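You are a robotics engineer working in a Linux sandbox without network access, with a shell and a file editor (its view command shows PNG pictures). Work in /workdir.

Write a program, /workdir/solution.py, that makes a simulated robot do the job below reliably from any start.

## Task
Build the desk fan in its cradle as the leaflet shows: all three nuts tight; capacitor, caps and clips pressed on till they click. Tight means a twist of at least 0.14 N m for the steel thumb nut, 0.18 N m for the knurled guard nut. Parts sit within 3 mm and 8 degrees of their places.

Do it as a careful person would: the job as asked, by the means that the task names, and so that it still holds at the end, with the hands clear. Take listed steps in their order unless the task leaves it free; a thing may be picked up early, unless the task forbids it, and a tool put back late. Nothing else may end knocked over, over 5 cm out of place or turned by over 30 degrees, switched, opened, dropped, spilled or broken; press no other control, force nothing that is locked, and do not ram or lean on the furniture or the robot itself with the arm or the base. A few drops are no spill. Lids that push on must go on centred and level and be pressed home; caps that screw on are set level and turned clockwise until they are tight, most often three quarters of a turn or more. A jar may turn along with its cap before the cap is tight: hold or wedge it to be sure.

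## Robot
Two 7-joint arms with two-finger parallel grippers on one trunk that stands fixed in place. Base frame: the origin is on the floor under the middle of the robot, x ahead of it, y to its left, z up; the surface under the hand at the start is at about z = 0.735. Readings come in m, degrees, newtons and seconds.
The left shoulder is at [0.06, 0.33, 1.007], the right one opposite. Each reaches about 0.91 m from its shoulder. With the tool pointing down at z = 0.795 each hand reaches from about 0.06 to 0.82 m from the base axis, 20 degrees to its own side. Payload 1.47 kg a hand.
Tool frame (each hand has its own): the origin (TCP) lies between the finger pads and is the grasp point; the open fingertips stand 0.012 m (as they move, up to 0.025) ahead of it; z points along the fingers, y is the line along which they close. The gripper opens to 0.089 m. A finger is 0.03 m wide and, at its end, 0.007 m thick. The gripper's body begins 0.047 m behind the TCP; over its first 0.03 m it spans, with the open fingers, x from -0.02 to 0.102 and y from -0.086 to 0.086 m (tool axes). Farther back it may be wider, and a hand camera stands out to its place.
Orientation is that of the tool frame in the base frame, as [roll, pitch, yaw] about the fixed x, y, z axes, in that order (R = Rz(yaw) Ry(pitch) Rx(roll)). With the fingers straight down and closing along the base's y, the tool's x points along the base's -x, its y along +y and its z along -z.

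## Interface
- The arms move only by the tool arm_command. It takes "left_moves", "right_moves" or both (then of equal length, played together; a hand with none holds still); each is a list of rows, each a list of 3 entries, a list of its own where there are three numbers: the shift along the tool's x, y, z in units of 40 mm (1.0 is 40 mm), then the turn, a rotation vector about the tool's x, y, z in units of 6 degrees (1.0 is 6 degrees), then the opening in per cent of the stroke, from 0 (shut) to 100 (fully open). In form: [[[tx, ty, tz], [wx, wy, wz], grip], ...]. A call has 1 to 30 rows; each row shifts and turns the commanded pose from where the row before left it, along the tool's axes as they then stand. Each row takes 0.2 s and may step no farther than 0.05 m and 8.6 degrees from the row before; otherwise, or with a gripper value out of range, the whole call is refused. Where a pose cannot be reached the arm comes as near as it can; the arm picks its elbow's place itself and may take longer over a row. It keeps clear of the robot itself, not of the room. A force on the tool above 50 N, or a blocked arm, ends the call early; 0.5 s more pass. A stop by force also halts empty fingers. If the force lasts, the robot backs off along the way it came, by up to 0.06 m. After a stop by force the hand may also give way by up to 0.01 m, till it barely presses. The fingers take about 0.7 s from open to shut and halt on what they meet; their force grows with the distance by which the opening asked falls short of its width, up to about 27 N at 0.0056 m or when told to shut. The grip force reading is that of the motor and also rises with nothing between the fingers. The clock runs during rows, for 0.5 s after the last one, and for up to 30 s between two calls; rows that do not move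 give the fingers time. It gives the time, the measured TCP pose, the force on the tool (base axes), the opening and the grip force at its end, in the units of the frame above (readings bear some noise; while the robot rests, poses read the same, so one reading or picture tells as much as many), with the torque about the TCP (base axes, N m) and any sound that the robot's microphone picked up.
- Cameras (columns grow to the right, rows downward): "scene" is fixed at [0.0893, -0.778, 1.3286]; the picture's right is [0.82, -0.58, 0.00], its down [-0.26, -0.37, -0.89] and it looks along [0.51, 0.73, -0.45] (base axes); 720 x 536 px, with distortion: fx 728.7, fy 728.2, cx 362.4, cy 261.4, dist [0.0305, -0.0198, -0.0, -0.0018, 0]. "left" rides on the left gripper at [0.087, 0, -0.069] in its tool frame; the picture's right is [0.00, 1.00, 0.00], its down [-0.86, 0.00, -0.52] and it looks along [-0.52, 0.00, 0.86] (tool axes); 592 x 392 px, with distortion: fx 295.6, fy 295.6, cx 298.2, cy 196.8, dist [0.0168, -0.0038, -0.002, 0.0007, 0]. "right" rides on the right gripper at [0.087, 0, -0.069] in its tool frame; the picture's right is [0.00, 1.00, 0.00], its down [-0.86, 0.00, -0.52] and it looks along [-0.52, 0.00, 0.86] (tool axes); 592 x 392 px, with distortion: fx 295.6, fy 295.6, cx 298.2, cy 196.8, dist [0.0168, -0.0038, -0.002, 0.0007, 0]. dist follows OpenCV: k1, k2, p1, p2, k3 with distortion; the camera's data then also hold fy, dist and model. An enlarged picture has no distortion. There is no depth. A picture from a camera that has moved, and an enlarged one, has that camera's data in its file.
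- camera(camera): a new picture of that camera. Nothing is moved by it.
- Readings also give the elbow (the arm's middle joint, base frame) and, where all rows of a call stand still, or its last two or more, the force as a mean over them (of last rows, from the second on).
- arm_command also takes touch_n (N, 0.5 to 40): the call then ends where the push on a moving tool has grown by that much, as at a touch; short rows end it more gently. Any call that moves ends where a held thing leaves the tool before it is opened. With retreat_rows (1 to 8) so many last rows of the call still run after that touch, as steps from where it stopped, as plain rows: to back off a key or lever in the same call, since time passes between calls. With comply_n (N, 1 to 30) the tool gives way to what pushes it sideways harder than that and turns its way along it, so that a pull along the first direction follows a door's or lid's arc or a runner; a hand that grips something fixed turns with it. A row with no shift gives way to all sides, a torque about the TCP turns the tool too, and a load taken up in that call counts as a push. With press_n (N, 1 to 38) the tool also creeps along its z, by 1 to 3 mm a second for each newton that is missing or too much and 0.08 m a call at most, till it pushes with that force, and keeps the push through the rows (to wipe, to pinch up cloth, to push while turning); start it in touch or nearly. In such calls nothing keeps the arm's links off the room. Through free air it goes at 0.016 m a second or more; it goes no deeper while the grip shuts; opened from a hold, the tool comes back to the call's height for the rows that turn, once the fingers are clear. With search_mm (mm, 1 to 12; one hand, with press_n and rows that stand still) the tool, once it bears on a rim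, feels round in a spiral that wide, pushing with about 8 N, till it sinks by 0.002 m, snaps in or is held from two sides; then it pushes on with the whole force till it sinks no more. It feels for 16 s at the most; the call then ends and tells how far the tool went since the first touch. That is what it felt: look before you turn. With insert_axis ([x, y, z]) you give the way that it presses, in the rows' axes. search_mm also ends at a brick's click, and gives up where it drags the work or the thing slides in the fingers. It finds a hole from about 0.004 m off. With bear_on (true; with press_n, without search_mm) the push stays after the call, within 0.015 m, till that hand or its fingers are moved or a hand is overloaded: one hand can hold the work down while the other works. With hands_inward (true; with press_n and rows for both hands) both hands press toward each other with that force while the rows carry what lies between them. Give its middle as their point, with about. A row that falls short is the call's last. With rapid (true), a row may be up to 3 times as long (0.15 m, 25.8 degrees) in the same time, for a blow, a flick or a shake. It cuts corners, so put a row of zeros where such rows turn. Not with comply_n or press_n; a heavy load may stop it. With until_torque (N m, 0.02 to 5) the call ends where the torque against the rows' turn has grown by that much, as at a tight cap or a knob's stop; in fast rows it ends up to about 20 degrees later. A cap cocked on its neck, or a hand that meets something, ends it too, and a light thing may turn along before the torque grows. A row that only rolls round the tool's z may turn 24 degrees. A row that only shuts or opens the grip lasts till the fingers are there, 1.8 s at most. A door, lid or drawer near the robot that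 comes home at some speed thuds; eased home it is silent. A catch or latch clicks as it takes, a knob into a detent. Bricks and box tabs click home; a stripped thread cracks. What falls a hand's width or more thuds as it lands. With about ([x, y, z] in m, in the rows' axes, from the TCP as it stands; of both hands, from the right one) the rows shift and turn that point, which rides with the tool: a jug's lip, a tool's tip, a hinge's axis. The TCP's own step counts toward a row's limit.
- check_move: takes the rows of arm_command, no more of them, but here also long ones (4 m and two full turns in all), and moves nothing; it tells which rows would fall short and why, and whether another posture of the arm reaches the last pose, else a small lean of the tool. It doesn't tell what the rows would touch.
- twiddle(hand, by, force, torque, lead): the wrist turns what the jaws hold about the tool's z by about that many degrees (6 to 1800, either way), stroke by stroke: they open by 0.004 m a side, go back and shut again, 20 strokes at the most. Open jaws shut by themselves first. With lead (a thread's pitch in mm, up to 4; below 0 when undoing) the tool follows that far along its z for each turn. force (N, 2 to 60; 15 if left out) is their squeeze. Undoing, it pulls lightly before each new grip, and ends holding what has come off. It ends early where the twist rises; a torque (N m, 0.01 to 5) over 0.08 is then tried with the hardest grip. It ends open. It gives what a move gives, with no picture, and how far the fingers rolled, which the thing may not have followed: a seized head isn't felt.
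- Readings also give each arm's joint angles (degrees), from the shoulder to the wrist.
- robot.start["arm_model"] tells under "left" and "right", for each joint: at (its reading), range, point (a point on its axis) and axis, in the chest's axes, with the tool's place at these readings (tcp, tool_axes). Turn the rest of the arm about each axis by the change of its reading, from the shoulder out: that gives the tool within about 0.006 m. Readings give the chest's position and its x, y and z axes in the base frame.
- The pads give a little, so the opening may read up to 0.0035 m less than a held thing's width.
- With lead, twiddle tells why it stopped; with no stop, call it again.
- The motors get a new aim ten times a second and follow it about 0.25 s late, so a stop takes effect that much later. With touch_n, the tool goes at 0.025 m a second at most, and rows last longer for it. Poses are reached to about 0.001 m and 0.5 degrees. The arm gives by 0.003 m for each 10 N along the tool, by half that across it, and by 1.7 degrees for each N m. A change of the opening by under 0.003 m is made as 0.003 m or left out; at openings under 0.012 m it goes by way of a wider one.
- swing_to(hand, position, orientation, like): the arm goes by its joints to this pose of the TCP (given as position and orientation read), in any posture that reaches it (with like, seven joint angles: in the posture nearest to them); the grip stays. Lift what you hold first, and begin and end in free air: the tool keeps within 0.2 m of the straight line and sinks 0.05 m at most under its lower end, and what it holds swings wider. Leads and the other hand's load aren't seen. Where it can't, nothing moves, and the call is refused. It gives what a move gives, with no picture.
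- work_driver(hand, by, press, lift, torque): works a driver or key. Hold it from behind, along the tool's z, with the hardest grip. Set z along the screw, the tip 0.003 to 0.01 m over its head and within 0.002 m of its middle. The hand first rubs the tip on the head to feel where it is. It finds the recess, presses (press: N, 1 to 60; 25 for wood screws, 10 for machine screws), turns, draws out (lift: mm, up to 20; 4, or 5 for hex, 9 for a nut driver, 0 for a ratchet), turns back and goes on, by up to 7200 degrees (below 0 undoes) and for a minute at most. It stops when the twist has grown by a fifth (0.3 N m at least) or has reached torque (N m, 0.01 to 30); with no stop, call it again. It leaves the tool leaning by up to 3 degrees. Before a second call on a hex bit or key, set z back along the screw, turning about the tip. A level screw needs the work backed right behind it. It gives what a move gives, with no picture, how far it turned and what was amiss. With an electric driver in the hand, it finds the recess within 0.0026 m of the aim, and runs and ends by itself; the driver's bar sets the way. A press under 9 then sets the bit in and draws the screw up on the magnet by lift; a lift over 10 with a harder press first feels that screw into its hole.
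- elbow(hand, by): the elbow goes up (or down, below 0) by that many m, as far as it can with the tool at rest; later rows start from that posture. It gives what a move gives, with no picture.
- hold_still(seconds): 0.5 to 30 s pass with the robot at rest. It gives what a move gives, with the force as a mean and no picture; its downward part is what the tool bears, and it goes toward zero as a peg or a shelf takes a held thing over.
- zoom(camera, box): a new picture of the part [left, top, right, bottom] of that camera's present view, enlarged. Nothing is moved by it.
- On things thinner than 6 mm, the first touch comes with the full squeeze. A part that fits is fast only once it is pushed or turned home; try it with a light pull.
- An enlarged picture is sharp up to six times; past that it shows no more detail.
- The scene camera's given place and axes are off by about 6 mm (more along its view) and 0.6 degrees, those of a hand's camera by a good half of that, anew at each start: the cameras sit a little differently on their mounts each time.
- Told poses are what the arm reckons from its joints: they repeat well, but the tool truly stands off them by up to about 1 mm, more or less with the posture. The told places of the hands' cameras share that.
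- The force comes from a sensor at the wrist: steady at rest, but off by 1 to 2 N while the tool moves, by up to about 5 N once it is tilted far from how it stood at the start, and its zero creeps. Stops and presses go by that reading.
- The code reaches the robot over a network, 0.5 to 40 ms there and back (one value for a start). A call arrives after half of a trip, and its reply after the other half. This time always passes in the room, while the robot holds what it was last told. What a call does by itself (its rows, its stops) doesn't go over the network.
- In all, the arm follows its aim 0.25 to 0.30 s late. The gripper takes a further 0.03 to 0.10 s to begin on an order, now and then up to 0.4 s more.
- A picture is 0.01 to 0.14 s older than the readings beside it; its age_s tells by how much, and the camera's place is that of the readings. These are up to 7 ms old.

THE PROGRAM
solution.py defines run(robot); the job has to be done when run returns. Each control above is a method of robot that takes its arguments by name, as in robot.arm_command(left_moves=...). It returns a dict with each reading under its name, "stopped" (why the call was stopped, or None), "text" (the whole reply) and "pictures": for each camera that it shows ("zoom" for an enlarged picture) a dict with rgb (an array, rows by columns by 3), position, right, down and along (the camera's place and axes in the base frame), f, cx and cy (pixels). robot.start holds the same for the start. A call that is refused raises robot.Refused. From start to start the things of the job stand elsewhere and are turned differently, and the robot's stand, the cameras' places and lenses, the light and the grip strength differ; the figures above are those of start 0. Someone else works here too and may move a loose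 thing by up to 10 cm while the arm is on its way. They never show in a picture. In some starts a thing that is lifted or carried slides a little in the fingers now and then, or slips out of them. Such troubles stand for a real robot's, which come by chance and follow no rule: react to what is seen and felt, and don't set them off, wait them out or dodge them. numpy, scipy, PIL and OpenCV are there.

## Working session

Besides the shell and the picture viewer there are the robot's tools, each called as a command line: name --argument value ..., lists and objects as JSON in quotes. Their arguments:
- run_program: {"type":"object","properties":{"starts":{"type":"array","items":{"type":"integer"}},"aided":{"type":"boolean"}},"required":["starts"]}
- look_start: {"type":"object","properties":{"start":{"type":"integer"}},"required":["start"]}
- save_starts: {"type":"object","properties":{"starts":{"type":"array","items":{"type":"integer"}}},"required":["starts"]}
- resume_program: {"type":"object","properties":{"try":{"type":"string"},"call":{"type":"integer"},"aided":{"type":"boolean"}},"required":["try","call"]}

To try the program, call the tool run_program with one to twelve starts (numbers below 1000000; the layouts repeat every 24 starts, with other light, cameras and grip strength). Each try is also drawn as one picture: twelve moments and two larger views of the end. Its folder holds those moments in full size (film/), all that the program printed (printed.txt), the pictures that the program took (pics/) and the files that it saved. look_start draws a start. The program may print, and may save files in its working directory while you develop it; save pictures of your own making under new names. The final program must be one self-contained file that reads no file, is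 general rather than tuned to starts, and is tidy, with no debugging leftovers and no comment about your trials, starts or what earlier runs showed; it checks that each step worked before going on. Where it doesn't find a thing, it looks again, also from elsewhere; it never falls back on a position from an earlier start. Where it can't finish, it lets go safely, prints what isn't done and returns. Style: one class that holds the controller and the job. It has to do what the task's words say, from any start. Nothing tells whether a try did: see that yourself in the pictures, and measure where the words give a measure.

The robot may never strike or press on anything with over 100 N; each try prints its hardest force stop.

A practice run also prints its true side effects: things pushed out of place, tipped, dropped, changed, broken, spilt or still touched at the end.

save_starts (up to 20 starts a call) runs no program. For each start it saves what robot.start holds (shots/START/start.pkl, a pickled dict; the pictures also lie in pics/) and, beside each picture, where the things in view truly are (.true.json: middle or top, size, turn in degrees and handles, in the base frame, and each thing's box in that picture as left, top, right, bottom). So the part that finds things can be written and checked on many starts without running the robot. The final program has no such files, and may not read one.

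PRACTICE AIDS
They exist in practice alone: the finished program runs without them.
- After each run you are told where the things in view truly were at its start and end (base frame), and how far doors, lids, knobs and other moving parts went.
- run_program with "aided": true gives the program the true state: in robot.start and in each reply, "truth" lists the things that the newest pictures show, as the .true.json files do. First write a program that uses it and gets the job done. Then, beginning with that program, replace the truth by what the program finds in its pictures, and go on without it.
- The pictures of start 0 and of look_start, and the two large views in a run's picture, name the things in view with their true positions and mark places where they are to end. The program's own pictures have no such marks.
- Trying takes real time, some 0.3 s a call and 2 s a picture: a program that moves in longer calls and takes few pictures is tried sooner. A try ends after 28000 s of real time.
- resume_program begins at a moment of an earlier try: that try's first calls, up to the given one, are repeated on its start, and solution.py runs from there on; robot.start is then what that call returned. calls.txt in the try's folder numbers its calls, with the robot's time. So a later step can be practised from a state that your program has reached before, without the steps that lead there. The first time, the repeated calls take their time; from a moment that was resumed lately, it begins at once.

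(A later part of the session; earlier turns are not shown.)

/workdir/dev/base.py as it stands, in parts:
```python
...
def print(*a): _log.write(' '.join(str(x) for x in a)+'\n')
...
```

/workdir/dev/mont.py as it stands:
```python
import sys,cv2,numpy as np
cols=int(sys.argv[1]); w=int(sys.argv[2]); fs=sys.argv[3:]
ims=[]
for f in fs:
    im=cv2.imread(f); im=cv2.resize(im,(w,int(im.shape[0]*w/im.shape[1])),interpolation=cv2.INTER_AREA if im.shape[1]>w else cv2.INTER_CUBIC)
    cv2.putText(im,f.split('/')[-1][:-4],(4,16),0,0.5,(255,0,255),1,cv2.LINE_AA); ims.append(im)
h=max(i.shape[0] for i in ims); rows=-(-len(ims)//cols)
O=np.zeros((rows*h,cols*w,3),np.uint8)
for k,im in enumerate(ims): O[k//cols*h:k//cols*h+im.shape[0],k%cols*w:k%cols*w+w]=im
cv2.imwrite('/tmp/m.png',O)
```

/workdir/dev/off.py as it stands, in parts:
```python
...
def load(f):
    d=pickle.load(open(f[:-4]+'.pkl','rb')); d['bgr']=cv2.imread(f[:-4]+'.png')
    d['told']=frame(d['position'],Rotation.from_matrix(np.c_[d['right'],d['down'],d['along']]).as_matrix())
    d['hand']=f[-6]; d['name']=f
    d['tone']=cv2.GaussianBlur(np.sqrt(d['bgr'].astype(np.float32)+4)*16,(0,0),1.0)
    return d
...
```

View /workdir/leaflet.png

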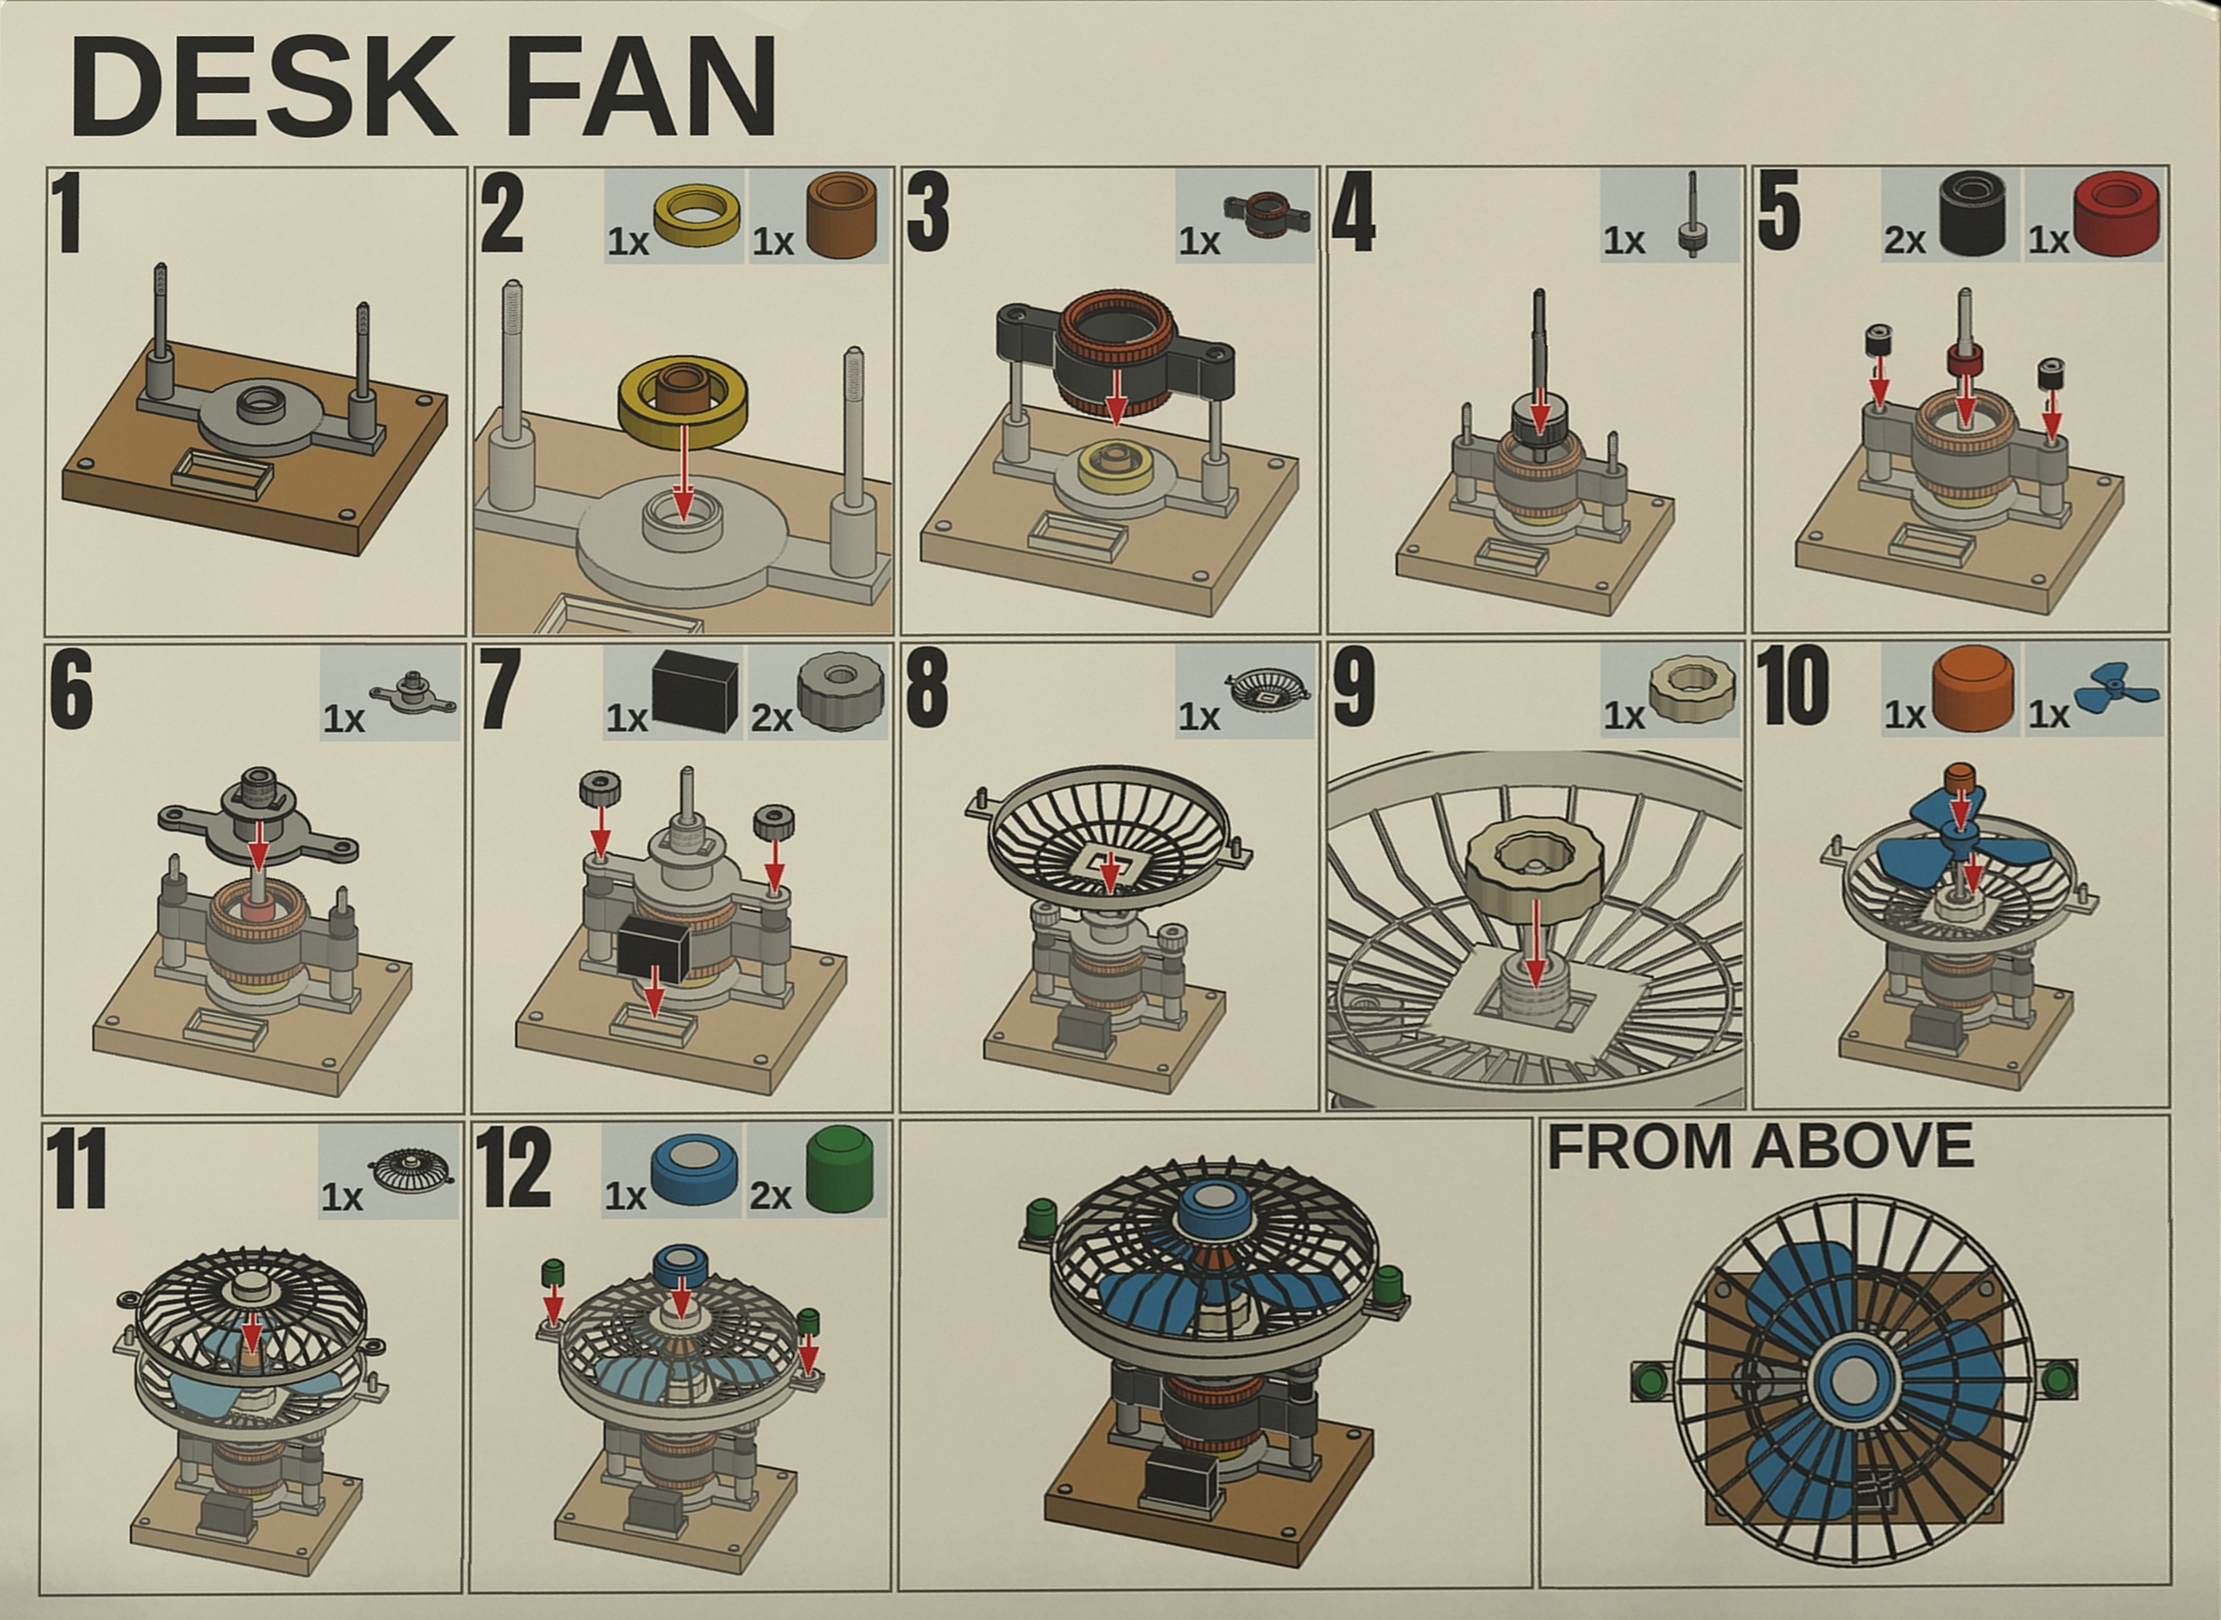

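View /workdir/start0/pics/000_scene.png

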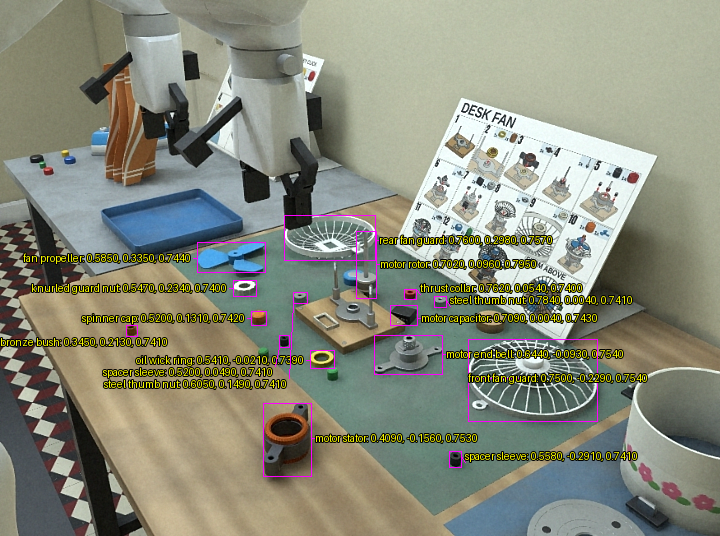

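```bash
cd /workdir && cat > /tmp/s.py <<'E'
import pickle,cv2,sys,numpy as np
s=sys.argv[1]
d=pickle.load(open(f'runs/008_start{s}/survey.pkl','rb'))
print(len(d),d[0]['rgb'].shape,{k:v for k,v in d[0].items() if k!='rgb'})
for i,p in enumerate(d): cv2.imwrite(f'/tmp/sv{i:02d}.png',p['rgb'][:,:,::-1])
E
python3 /tmp/s.py 5; python3 dev/mont.py 4 450 /tmp/sv*.png; cat shots/5/pics/*scene.true.json | head -c 1500
```

```text
16 (393, 592, 3) {'position': array([0.3606, 0.2404, 1.1352]), 'right': array([ 0.001, -1.   , -0.001]), 'down': array([-0.9812, -0.0011,  0.1931]), 'along': array([-1.931e-01,  7.000e-04, -9.812e-01]), 'f': 468.0, 'cx': 469.3, 'cy': 308.1, 'age_s': 0.042, 'hand': 'left', 'tool': array([[ 9.39691190e-01,  1.74532837e-03,  3.42019622e-01,
         3.01800000e-01],
       [ 1.64007219e-03, -9.99998477e-01,  5.96937458e-04,
         2.39600000e-01],
       [ 3.42020143e-01, -1.15088061e-16, -9.39692621e-01,
         1.04010000e+00],
       [ 0.00000000e+00,  0.00000000e+00,  0.00000000e+00,
         1.00000000e+00]])}
{"time_s": 0.0, "things": [{"name": "bronze bush", "centre": [0.513, -0.08, 0.741], "size": [0.014, 0.014, 0.012], "yaw": 13.0, "tilt": 0, "foot_top_z": [0.735, 0.747], "box": [321, 275, 330, 285]}, {"name": "oil wick ring", "centre": [0.667, -0.082, 0.739], "size": [0.034, 0.034, 0.008], "yaw": -119.0, "tilt": 0, "foot_top_z": [0.735, 0.743], "box": [391, 250, 409, 264]}, {"name": "motor stator", "centre": [0.502, -0.27, 0.753], "size": [0.113, 0.056, 0.036], "yaw": -177.0, "tilt": 0, "foot_top_z": [0.735, 0.771], "box": [334, 330, 399, 369]}, {"name": "motor rotor", "centre": [0.732, -0.091, 0.752], "size": [0.034, 0.034, 0.12], "yaw": 93.0, "tilt": 90, "foot_top_z": [0.732, 0.772], "box": [405, 233, 459, 260]}, {"name": "thrust collar",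 "centre": [0.685, -0.204, 0.74], "size": [0.018, 0.017, 0.01], "yaw": -53.0, "tilt": 0, "foot_top_z": [0.735, 0.745], "box": [438, 288, 449, 298]}, {"name": "spacer sleeve", "centre": [0.481, 0.024, 0.741], "size": [0.013, 0.013, 0.012], "yaw": -22.0, "tilt": 0, "foot_top_z": [0.735, 0.747], "box": [284, 248, 292, 257]}, {"name": "spacer sleeve", "centre": [0.406, -0.446, 0.741], "size": [0.013, 0.013, 0.012], "yaw": -45.0, "tilt": 0, "foot_top_z": [0.735, 0.747], "box": [357, 464, 367, 478]}, {"name": "motor end bell", "centre": [0.298, -0.244, 0.754], "size": [0.113, 0.056, 0.039], "yaw": -165.0, "tilt": 0, "foot_top_z": [0.735, 0.774], "box": [202, 368, 269, 415]}, {"name": "rear fan guard", "centre": [0.683, 0.213, 0.757], "size": [0.21
```

View /tmp/m.png

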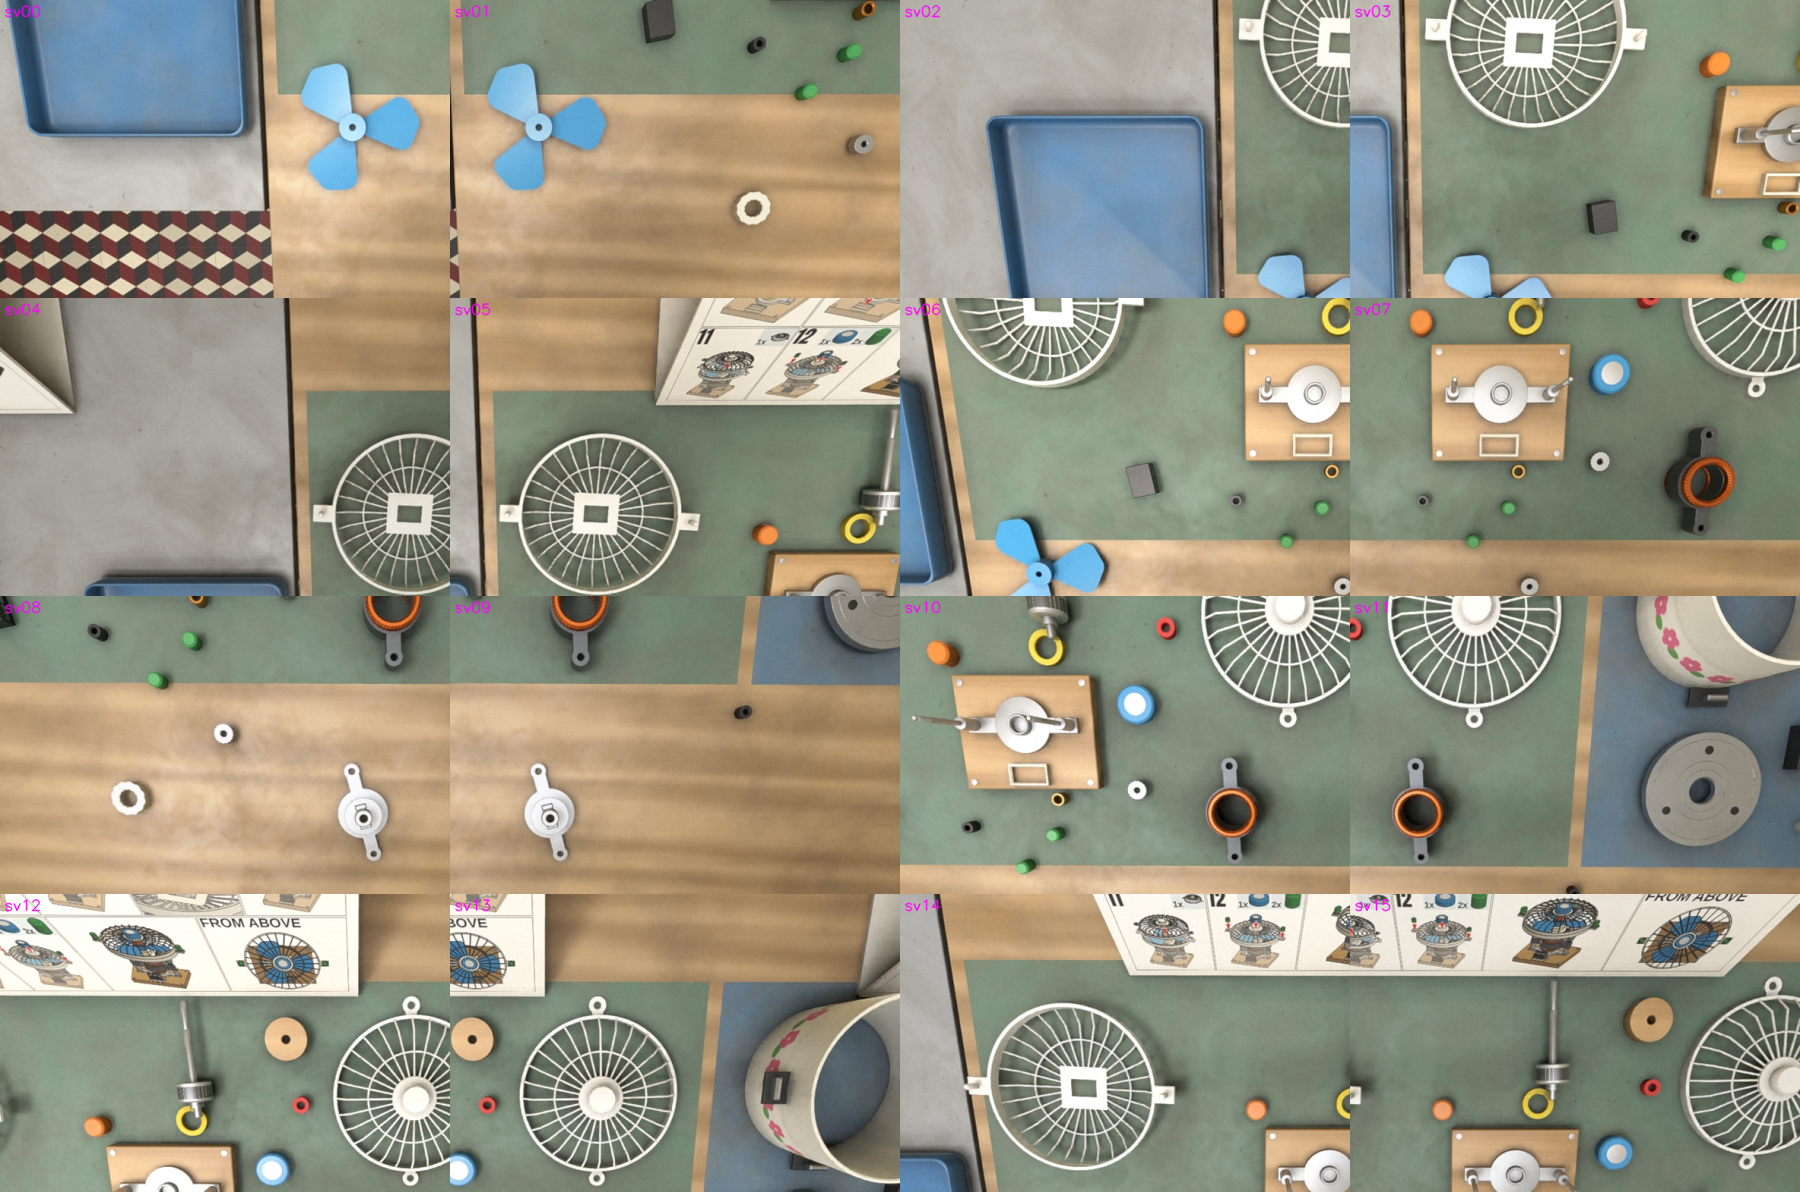

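```bash
cd /workdir && cat > /tmp/o.py <<'E'
import pickle,cv2,sys,numpy as np
for s in (4,5,7,8,10,11,16,23):
    d=pickle.load(open(f'runs/008_start{s}/survey.pkl','rb'))
    X,Y=np.meshgrid(np.arange(0.92,0.2,-0.001),np.arange(0.55,-0.55,-0.001),indexing='ij'); P=np.stack([X,Y,0*X+0.745],-1)
    O=np.zeros(X.shape+(3,),np.uint8); best=np.full(X.shape,9.)
    for p in d:
        v=P-p['position']; z=v@p['along']; u=p['cx']+p['f']*(v@p['right'])/z; w=p['cy']+p['f']*(v@p['down'])/z
        c=np.hypot(v[...,0],v[...,1]); ok=(u>0)&(u<591)&(w>0)&(w<p['rgb'].shape[0]-1)&(c<best)
        im=cv2.remap(p['rgb'],u.astype('f4'),w.astype('f4'),1); O[ok]=im[ok]; best[ok]=c[ok]
    cv2.imwrite(f'/tmp/or{s:02d}.png',O[:,:,::-1])
E
python3 /tmp/o.py; python3 dev/mont.py 2 800 /tmp/or*.png
```

```text
(no output)
```

View /tmp/m.png

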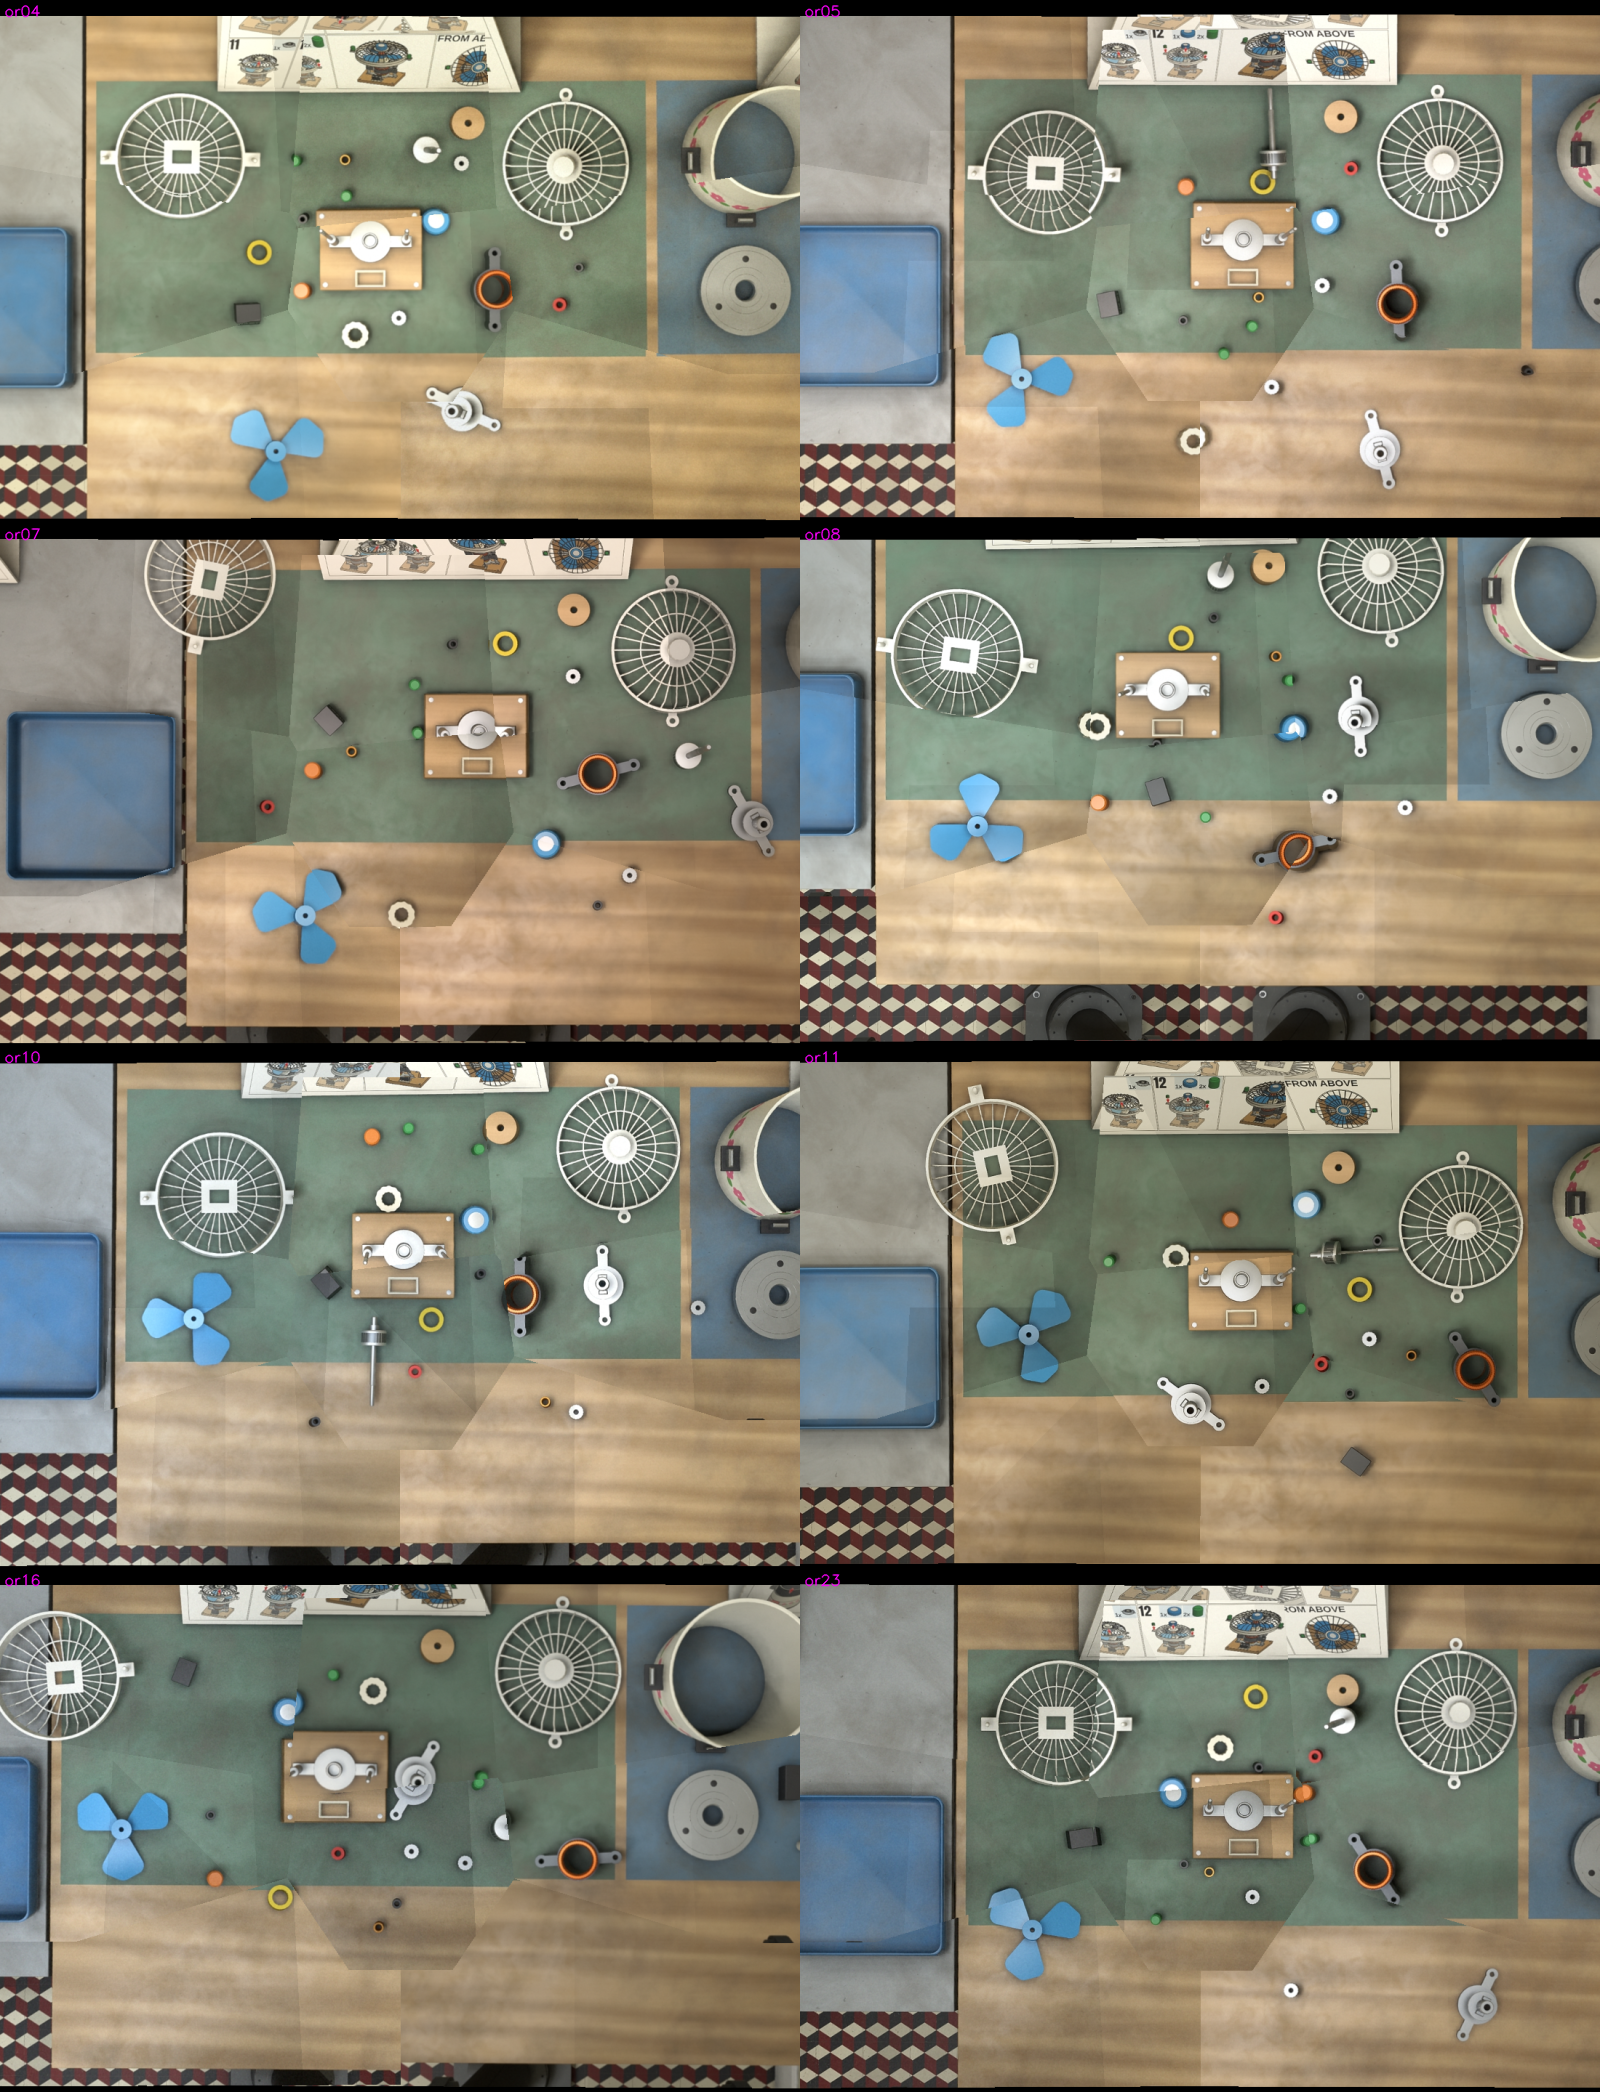

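```bash
cd /workdir && cat dev/fit_parts.py | head -70; cat dev/fit_cradle2.py | head -40; ls runs/006_start1/*.png | xargs -n1 basename | tr '\n' ' '; python3 - <<'E'
import json,glob
d=json.load(open(glob.glob('/workdir/shots/1/pics/*scene.true.json')[0]))
for t in d['things']: print(t['name'],t['centre'],t['size'],t['yaw'],t['tilt'])
E
```

```text
exec(open('/workdir/dev/off.py').read())
CAM={'l':[0.02,-1.13,-3.76,.24,.18,.17],'r':[-4.0,1.68,-2.71,-.37,.06,.14]}; OFF={'l':0.9,'r':-1.0}
def part(name,files,X,Y,yaw,fn,sched=(10,8,6,4,3,2,2,1.5),fix=(),**dims):
    V=[load(f) for p in files for f in sorted(glob.glob(f'/workdir/runs/006_start1/{p}.png'))]
    def build(x):
        g=type('o',(),x)
        return solid(*fn(g)),upright(np.array([g.X,g.Y,g.Z])*MM,g.yaw),{v['name']:[CAM[v['hand']][i]+x.get(f'v{k}_{i}',0) for i in range(6)] for k,v in enumerate(V)}
    x=dict(X=X+OFF[V[0]['hand']],Y=Y,Z=735,yaw=yaw,**dims); sig={k:1.5 for k in x}
    for k in range(len(V)):
        for i in range(3): x[f'v{k}_{i}']=0.; sig[f'v{k}_{i}']=0.3
    for k in fix: sig[k]=0
    x=dimfit(V,build,x,{k:(2 if k in('X','Y','Z','yaw') and k not in fix else 0) for k in x},sched=(16,12,9,6,4))
    x=dimfit(V,build,x,sig,sched=sched,draw=name); print(name,end=': '); show(x,'v')
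tube=lambda g:[lathe([(g.r,0),(g.r,g.h)],g.b,g.c)]
cap=lambda g:[lathe([(g.r,0),(g.r,g.h1),(g.r2,g.h)])]
sel=sys.argv[1:]
def want(n): return not sel or n in sel
if want('small'):
    part('ring',['oil*'],581,149,0,tube,r=17,h=8,b=10.5,c=.7,fix=['yaw','h'])
    part('bush',['bronze*'],375,213,0,tube,r=7,h=12,b=4.3,c=.8,fix=['yaw','h'])
    part('collar',['thrust*'],382,70,0,tube,r=9,h=10,b=4.3,c=.8,fix=['yaw','h'])
    part('sleeve',['spacer*'],513,116,0,tube,r=6.5,h=12,b=3,c=.8,fix=['yaw','h'])
    part('nut',['steel*'],486,48,0,lambda g:[lathe([(g.r,g.z0),(g.r,g.h)],g.b,g.c)],r=9.7,z0=2,h=12,b=2.7,c=.8,fix=['yaw','Z'])
    part('gnut',['knurl*'],502,168,0,tube,r=17.5,h=11,b=9.3,c=.8,fix=['yaw','h'])
    part('spinner',['spinner*','motor_rotor*'],714,157,0,cap,r=11,h1=12,r2=8.5,h=15,fix=['yaw','Z'])
if want('stator'):
    part('stator',['motor_stator*'],491,-73,168,lambda g:[lathe([(g.cr,0),(g.cr,g.z0),(g.r,g.z0),(g.r,g.z1),(g.cr,g.z1),(g.cr,g.h-2),(g.tr,g.h)],g.b),
      *[lathe([(g.er,g.z0),(g.er,g.z1)],g.eb,g.ec,at=(s*48,0)) for s in(-1,1)],block(26,44,-g.w,g.w,g.z0,g.z1),block(-44,-26,-g.w,g.w,g.z0,g.z1)],cr=26,z0=6,r=28,z1=30,h=36,tr=24,b=19,er=8.5,eb=3,ec=.8,w=7,fix=['Z'])
if want('bell'):
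    part('bell',['motor_end*'],437,-208,-47,lambda g:[lathe([(g.r,0),(g.r,g.t),(g.nr,g.t),(g.nr,g.f0),(g.fr,g.f0),(g.fr,g.f1),(g.tr,g.f1),(g.tr,g.h-1.5),(g.tr2,g.h)],g.b,.5),
      *[lathe([(g.er,0),(g.er,g.t)],g.eb,g.ec,at=(s*48,0)) for s in(-1,1)],block(26,44,-g.w,g.w,0,g.t),block(-44,-26,-g.w,g.w,0,g.t),block(-g.kl,g.kl,-g.kw,g.kw,g.f1,g.kz)],r=28,t=4,nr=13,f0=20,fr=20,f1=23,tr=9,tr2=7.5,h=39,b=4.4,er=8.5,eb=3,ec=.8,w=6,kl=14,kw=6,kz=25.5,fix=['Z'])
if want('rotor'):
    part('rotor',['motor_rotor*','far_l*','cradle_l1'],703,93,0,lambda g:[lathe([(4,0),(4,g.z0),(g.r,g.z0),(g.r,g.z1),(g.s,g.z1),(g.s,g.z2),(g.s2,g.z2),(g.s2,g.h-2),(g.tr,g.h)])],z0=20,r=17,z1=38,s=4,z2=100,s2=3,h=120,tr=2,fix=['Z','yaw'])
if want('front'):
    part('front',['front*'],674,-243,4,lambda g:[lathe([(g.r,0),(g.r,g.t)],g.b),lathe([(g.pr,g.p0),(g.pr,g.p1),(g.kr,g.p1),(g.kr,g.h-1.5),(g.kr2,g.h)]),lathe([(g.mr,g.mz)]),
      *[lathe([(g.er,0),(g.er,g.et)],g.eb,.5,at=(s*g.ex,0)) for s in(-1,1)]],r=85.5,t=8,b=82.5,pr=20,p0=26,p1=29,kr=12,kr2=11,h=39,mr=44,mz=24,er=9,et=3,eb=3.7,ex=96,fix=['Z'])
if want('rear'):
    part('rear',['rear*'],694,306,-93,lambda g:[lathe([(g.r,g.r0),(g.r,g.r1)],g.b),wire(rectangle(-g.px,g.px,-g.py,g.py,g.pz)),wire(rectangle(-g.hx,g.hx,-g.hy,g.hy,g.pz)),
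      *[lathe([(g.pr,g.t1),(g.pr,g.h-2),(g.pr2,g.h)],at=(s*g.ex,0)) for s in(-1,1)],block(84,g.tx,-g.ty,g.ty,g.t0,g.t1),block(-g.tx,-84,-g.ty,g.ty,g.t0,g.t1)],r=85.5,r0=18,r1=30,b=82.5,px=25,py=23,pz=3,hx=14,hy=9.5,pr=3,pr2=2,t0=27,t1=30,h=44,ex=96,tx=105,ty=9,fix=['Z'])
if want('cap'):
    part('cap',['motor_cap*'],663,-81,-114,lambda g:[block(-g.a,g.a,-g.b,g.b,0,g.h)],a=17,b=13,h=16,fix=['Z'])
if 'more' in sel:
    L=lambda n: load(f'/workdir/runs/006_start1/{n}.png')
    def onz(v,uv,z):
        o,d=ray(v,CAM[v['hand']],uv); return (o+d*(z/1000+.735-o[2])/d[2])*1000
    s=592/500
    b=onz(L('far_l0'),np.array([248,79])*s,14); c=onz(L('far_r0'),np.array([155,193])*s,17); p=onz(L('far_r0'),np.array([429,154])*s,15); print(b,c,p)
    part('badge',['far_l*','motor_rotor*','cradle_l1'],b[0]-.9,b[1],0,lambda g:[lathe([(g.r,0),(g.r,g.h1),(g.r2,g.h)]),lathe([(g.w,g.h+.3)])],r=17,h1=12,r2=14.5,h=14,w=10,fix=['yaw','Z'])
    part('clip',['far_r*','cradle_r[0123]','cradle_r8'],c[0]+1,c[1],0,cap,r=7,h1=15,r2=5,h=17,fix=['yaw','Z'])
    part('puck',['far_r*','cradle_r1'],p[0]+1,p[1],0,tube,r=20,h=15,b=4.3,c=0.1,fix=['yaw','Z','c'])
    def blade(g):
        out=[lathe([(g.r,0),(g.r,g.h)],g.b,.5)]
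        pts=np.array([(getattr(g,f'x{i}'),getattr(g,f'y{i}')) for i in range(7)]); pts=np.c_[pts,g.z+g.k/100*pts[:,1]]
        for a in (0,120,240):
            q=pts@turn(a*UP).T; out.append(lines(zip(q,q[1:])))
        return out
    v=L('fan_propeller_l0'); hub=onz(v,np.array([270,175])*s,18); print(hub)
    T=inverse(upright(hub*[1,1,0],76))
    for u in [(241,168),(174,98),(150,99),(118,146),(132,196),(156,214),(241,182),(288,148),(291,60),(312,45),(362,55),(394,103),(385,126),(301,165)]: print(apply(T,onz(v,np.array(u)*s,9)))
    # leaflet and surroundings
    for n,us in [('rear_fan_guard_l0',[(311,32),(499,24),(92,22),(75,100)]),('far_r0',[(215,0),(499,135)]),('front_fan_guard_r0',[(400,20),(362,290),(445,130)])]:
        print(n,[onz(L(n),np.array(u)*s,0)[:2]-[590,43] for u in us])
exec(open('/workdir/dev/off.py').read())
V=[load(f) for f in sorted(glob.glob('/workdir/runs/006_start1/cradle_*.png'))]
x=pickle.load(open('/workdir/dev/cradle1.pkl','rb'))
def cams(x): return {v['name']:[x[f'v{k}_{i}']+x[f"c{v['hand']}{i}"] for i in range(6)]+[x[f"c{v['hand']}6"]] for k,v in enumerate(V)}
def build(x):
    g=type('o',(),x); 
    p=[lathe([(g.dr,g.bz),(g.dr,g.dz)]), block(-g.barx,g.barx,-g.bary,g.bary,g.bz,g.barz),
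       lathe([(g.br,g.dz),(g.br,g.bt-0.8)]),lathe([(g.br2,g.bt)])]
    for s in (-1,1):
        p+=[lathe([(g.pr,g.barz),(g.pr,g.pz),(g.sr,g.pz),(g.sr,g.sz-2.5)],at=(0,s*g.sy)),lathe([(g.tr,g.sz)],at=(0,s*g.sy))]
        for sx in (g.s0,g.s1): p+=[lathe([(g.scr,g.scz)],at=(sx,s*g.scy))]
    p+=[block(g.hx-g.hw,g.hx+g.hw,-g.hl,g.hl,g.bz,g.hz)]
    return solid(*p),upright(np.array([g.X,g.Y,g.Z])*MM,g.yaw),cams(x)
for k in ['bx0','bx1','by','bb','iw','il','iz']: x.pop(k)
x.update(sy=48,bz=15,dr=28,dz=21,br=10,bt=29,br2=9,sr=2.5,hw=11.3,hl=20.3,scz=15.6,s0=-58,s1=42,scy=62,hx=-50,hz=21,pz=40,pr=6,barx=7,bary=56,barz=21)
sig={k:1 for k in x}
for k in range(len(V)):
    for i in range(6): x[f'v{k}_{i}']=0.; sig[f'v{k}_{i}']=1 if i<3 else 0.2
sig.update(Z=2,sy=0,bz=0,cl6=1,cr6=1,cl2=3,cr2=3)
x=dimfit(V,build,x,sig,sched=(5,4,3,2,2,1.5,1.5),draw='c'); show(x,'v')
T=build(x)[1]; C=cams(x)
for k,v in enumerate(V):
    c=[x[f"c{v['hand']}{i}"] for i in range(6)]
    A=campose(v,c)@inverse(campose(v,C[v['name']]))@T
    print(v['name'][-6:-4],(apply(A,[0,0,0.03])-apply(T,[0,0,0.03]))*1000,rotation_vector(A@inverse(T)),v['q'])
bronze_bush_l0.png bronze_bush_l1.png bronze_bush_l2.png bronze_bush_l3.png cradle_l0.png cradle_l1.png cradle_l2.png cradle_l3.png cradle_l4.png cradle_l5.png cradle_l6.png cradle_l7.png cradle_l8.png cradle_r0.png cradle_r1.png cradle_r2.png cradle_r3.png cradle_r4.png cradle_r5.png cradle_r6.png cradle_r7.png cradle_r8.png fan_propeller_l0.png fan_propeller_l1.png fan_propeller_l2.png fan_propeller_l3.png far_l0.png far_l1.png far_r0.png far_r1.png film.png front_fan_guard_r0.png front_fan_guard_r1.png front_fan_guard_r2.png knurled_guard_nut_l0.png knurled_guard_nut_l1.png knurled_guard_nut_l2.png knurled_guard_nut_l3.png motor_capacitor_r0.png motor_capacitor_r1.png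 motor_capacitor_r2.png motor_end_bell_r0.png motor_end_bell_r1.png motor_end_bell_r2.png motor_end_bell_r3.png motor_rotor_l0.png motor_rotor_l1.png motor_stator_r0.png motor_stator_r1.png motor_stator_r2.png motor_stator_r3.png oil_wick_ring_l0.png oil_wick_ring_l1.png oil_wick_ring_l2.png oil_wick_ring_l3.png rear_fan_guard_l0.png rear_fan_guard_l1.png rear_fan_guard_l2.png scene.png spacer_sleeve_l0.png spacer_sleeve_l1.png spacer_sleeve_l2.png spacer_sleeve_l3.png spinner_cap_l0.png spinner_cap_l1.png steel_thumb_nut_r0.png steel_thumb_nut_r1.png steel_thumb_nut_r2.png thrust_collar_l0.png thrust_collar_l1.png thrust_collar_l2.png thrust_collar_l3.png bronze bush [0.375, 0.213, 0.741] [0.014, 0.014, 0.012] 148.0 0
oil wick ring [0.581, 0.149, 0.739] [0.034, 0.034, 0.008] 138.0 0
motor stator [0.491, -0.073, 0.753] [0.113, 0.056, 0.036] 168.0 0
motor rotor [0.703, 0.093, 0.795] [0.034, 0.034, 0.12] -63.0 0
thrust collar [0.382, 0.07, 0.74] [0.018, 0.017, 0.01] -2.0 0
spacer sleeve [0.513, 0.116, 0.741] [0.013, 0.013, 0.012] -130.0 0
spacer sleeve [0.497, -0.356, 0.741] [0.013, 0.013, 0.012] 162.0 0
motor end bell [0.437, -0.208, 0.754] [0.113, 0.056, 0.039] -47.0 0
rear fan guard [0.694, 0.306, 0.757] [0.21, 0.171, 0.044] -93.0 0
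fan propeller [0.488, 0.301, 0.744] [0.122, 0.128, 0.018] 76.0 0
front fan guard [0.674, -0.243, 0.754] [0.21, 0.171, 0.039] 4.0 0
steel thumb nut [0.486, 0.048, 0.741] [0.02, 0.02, 0.012] 168.0 0
steel thumb nut [0.499, -0.303, 0.741] [0.02, 0.02, 0.012] 68.0 0
motor capacitor [0.663, -0.081, 0.743] [0.034, 0.016, 0.026] -114.0 90
knurled guard nut [0.502, 0.168, 0.74] [0.036, 0.036, 0.011] 128.0 0
spinner cap [0.714, 0.157, 0.742] [0.022, 0.022, 0.015] 117.0 0
```

```bash
cd /workdir/runs/006_start1 && python3 ../../dev/mont.py 4 480 cradle_l1.png cradle_r3.png motor_stator_r1.png motor_end_bell_r1.png motor_rotor_l0.png far_r0.png rear_fan_guard_l1.png front_fan_guard_r1.png fan_propeller_l1.png steel_thumb_nut_r1.png knurled_guard_nut_l1.png motor_capacitor_r1.png
```

```text
(no output)
```

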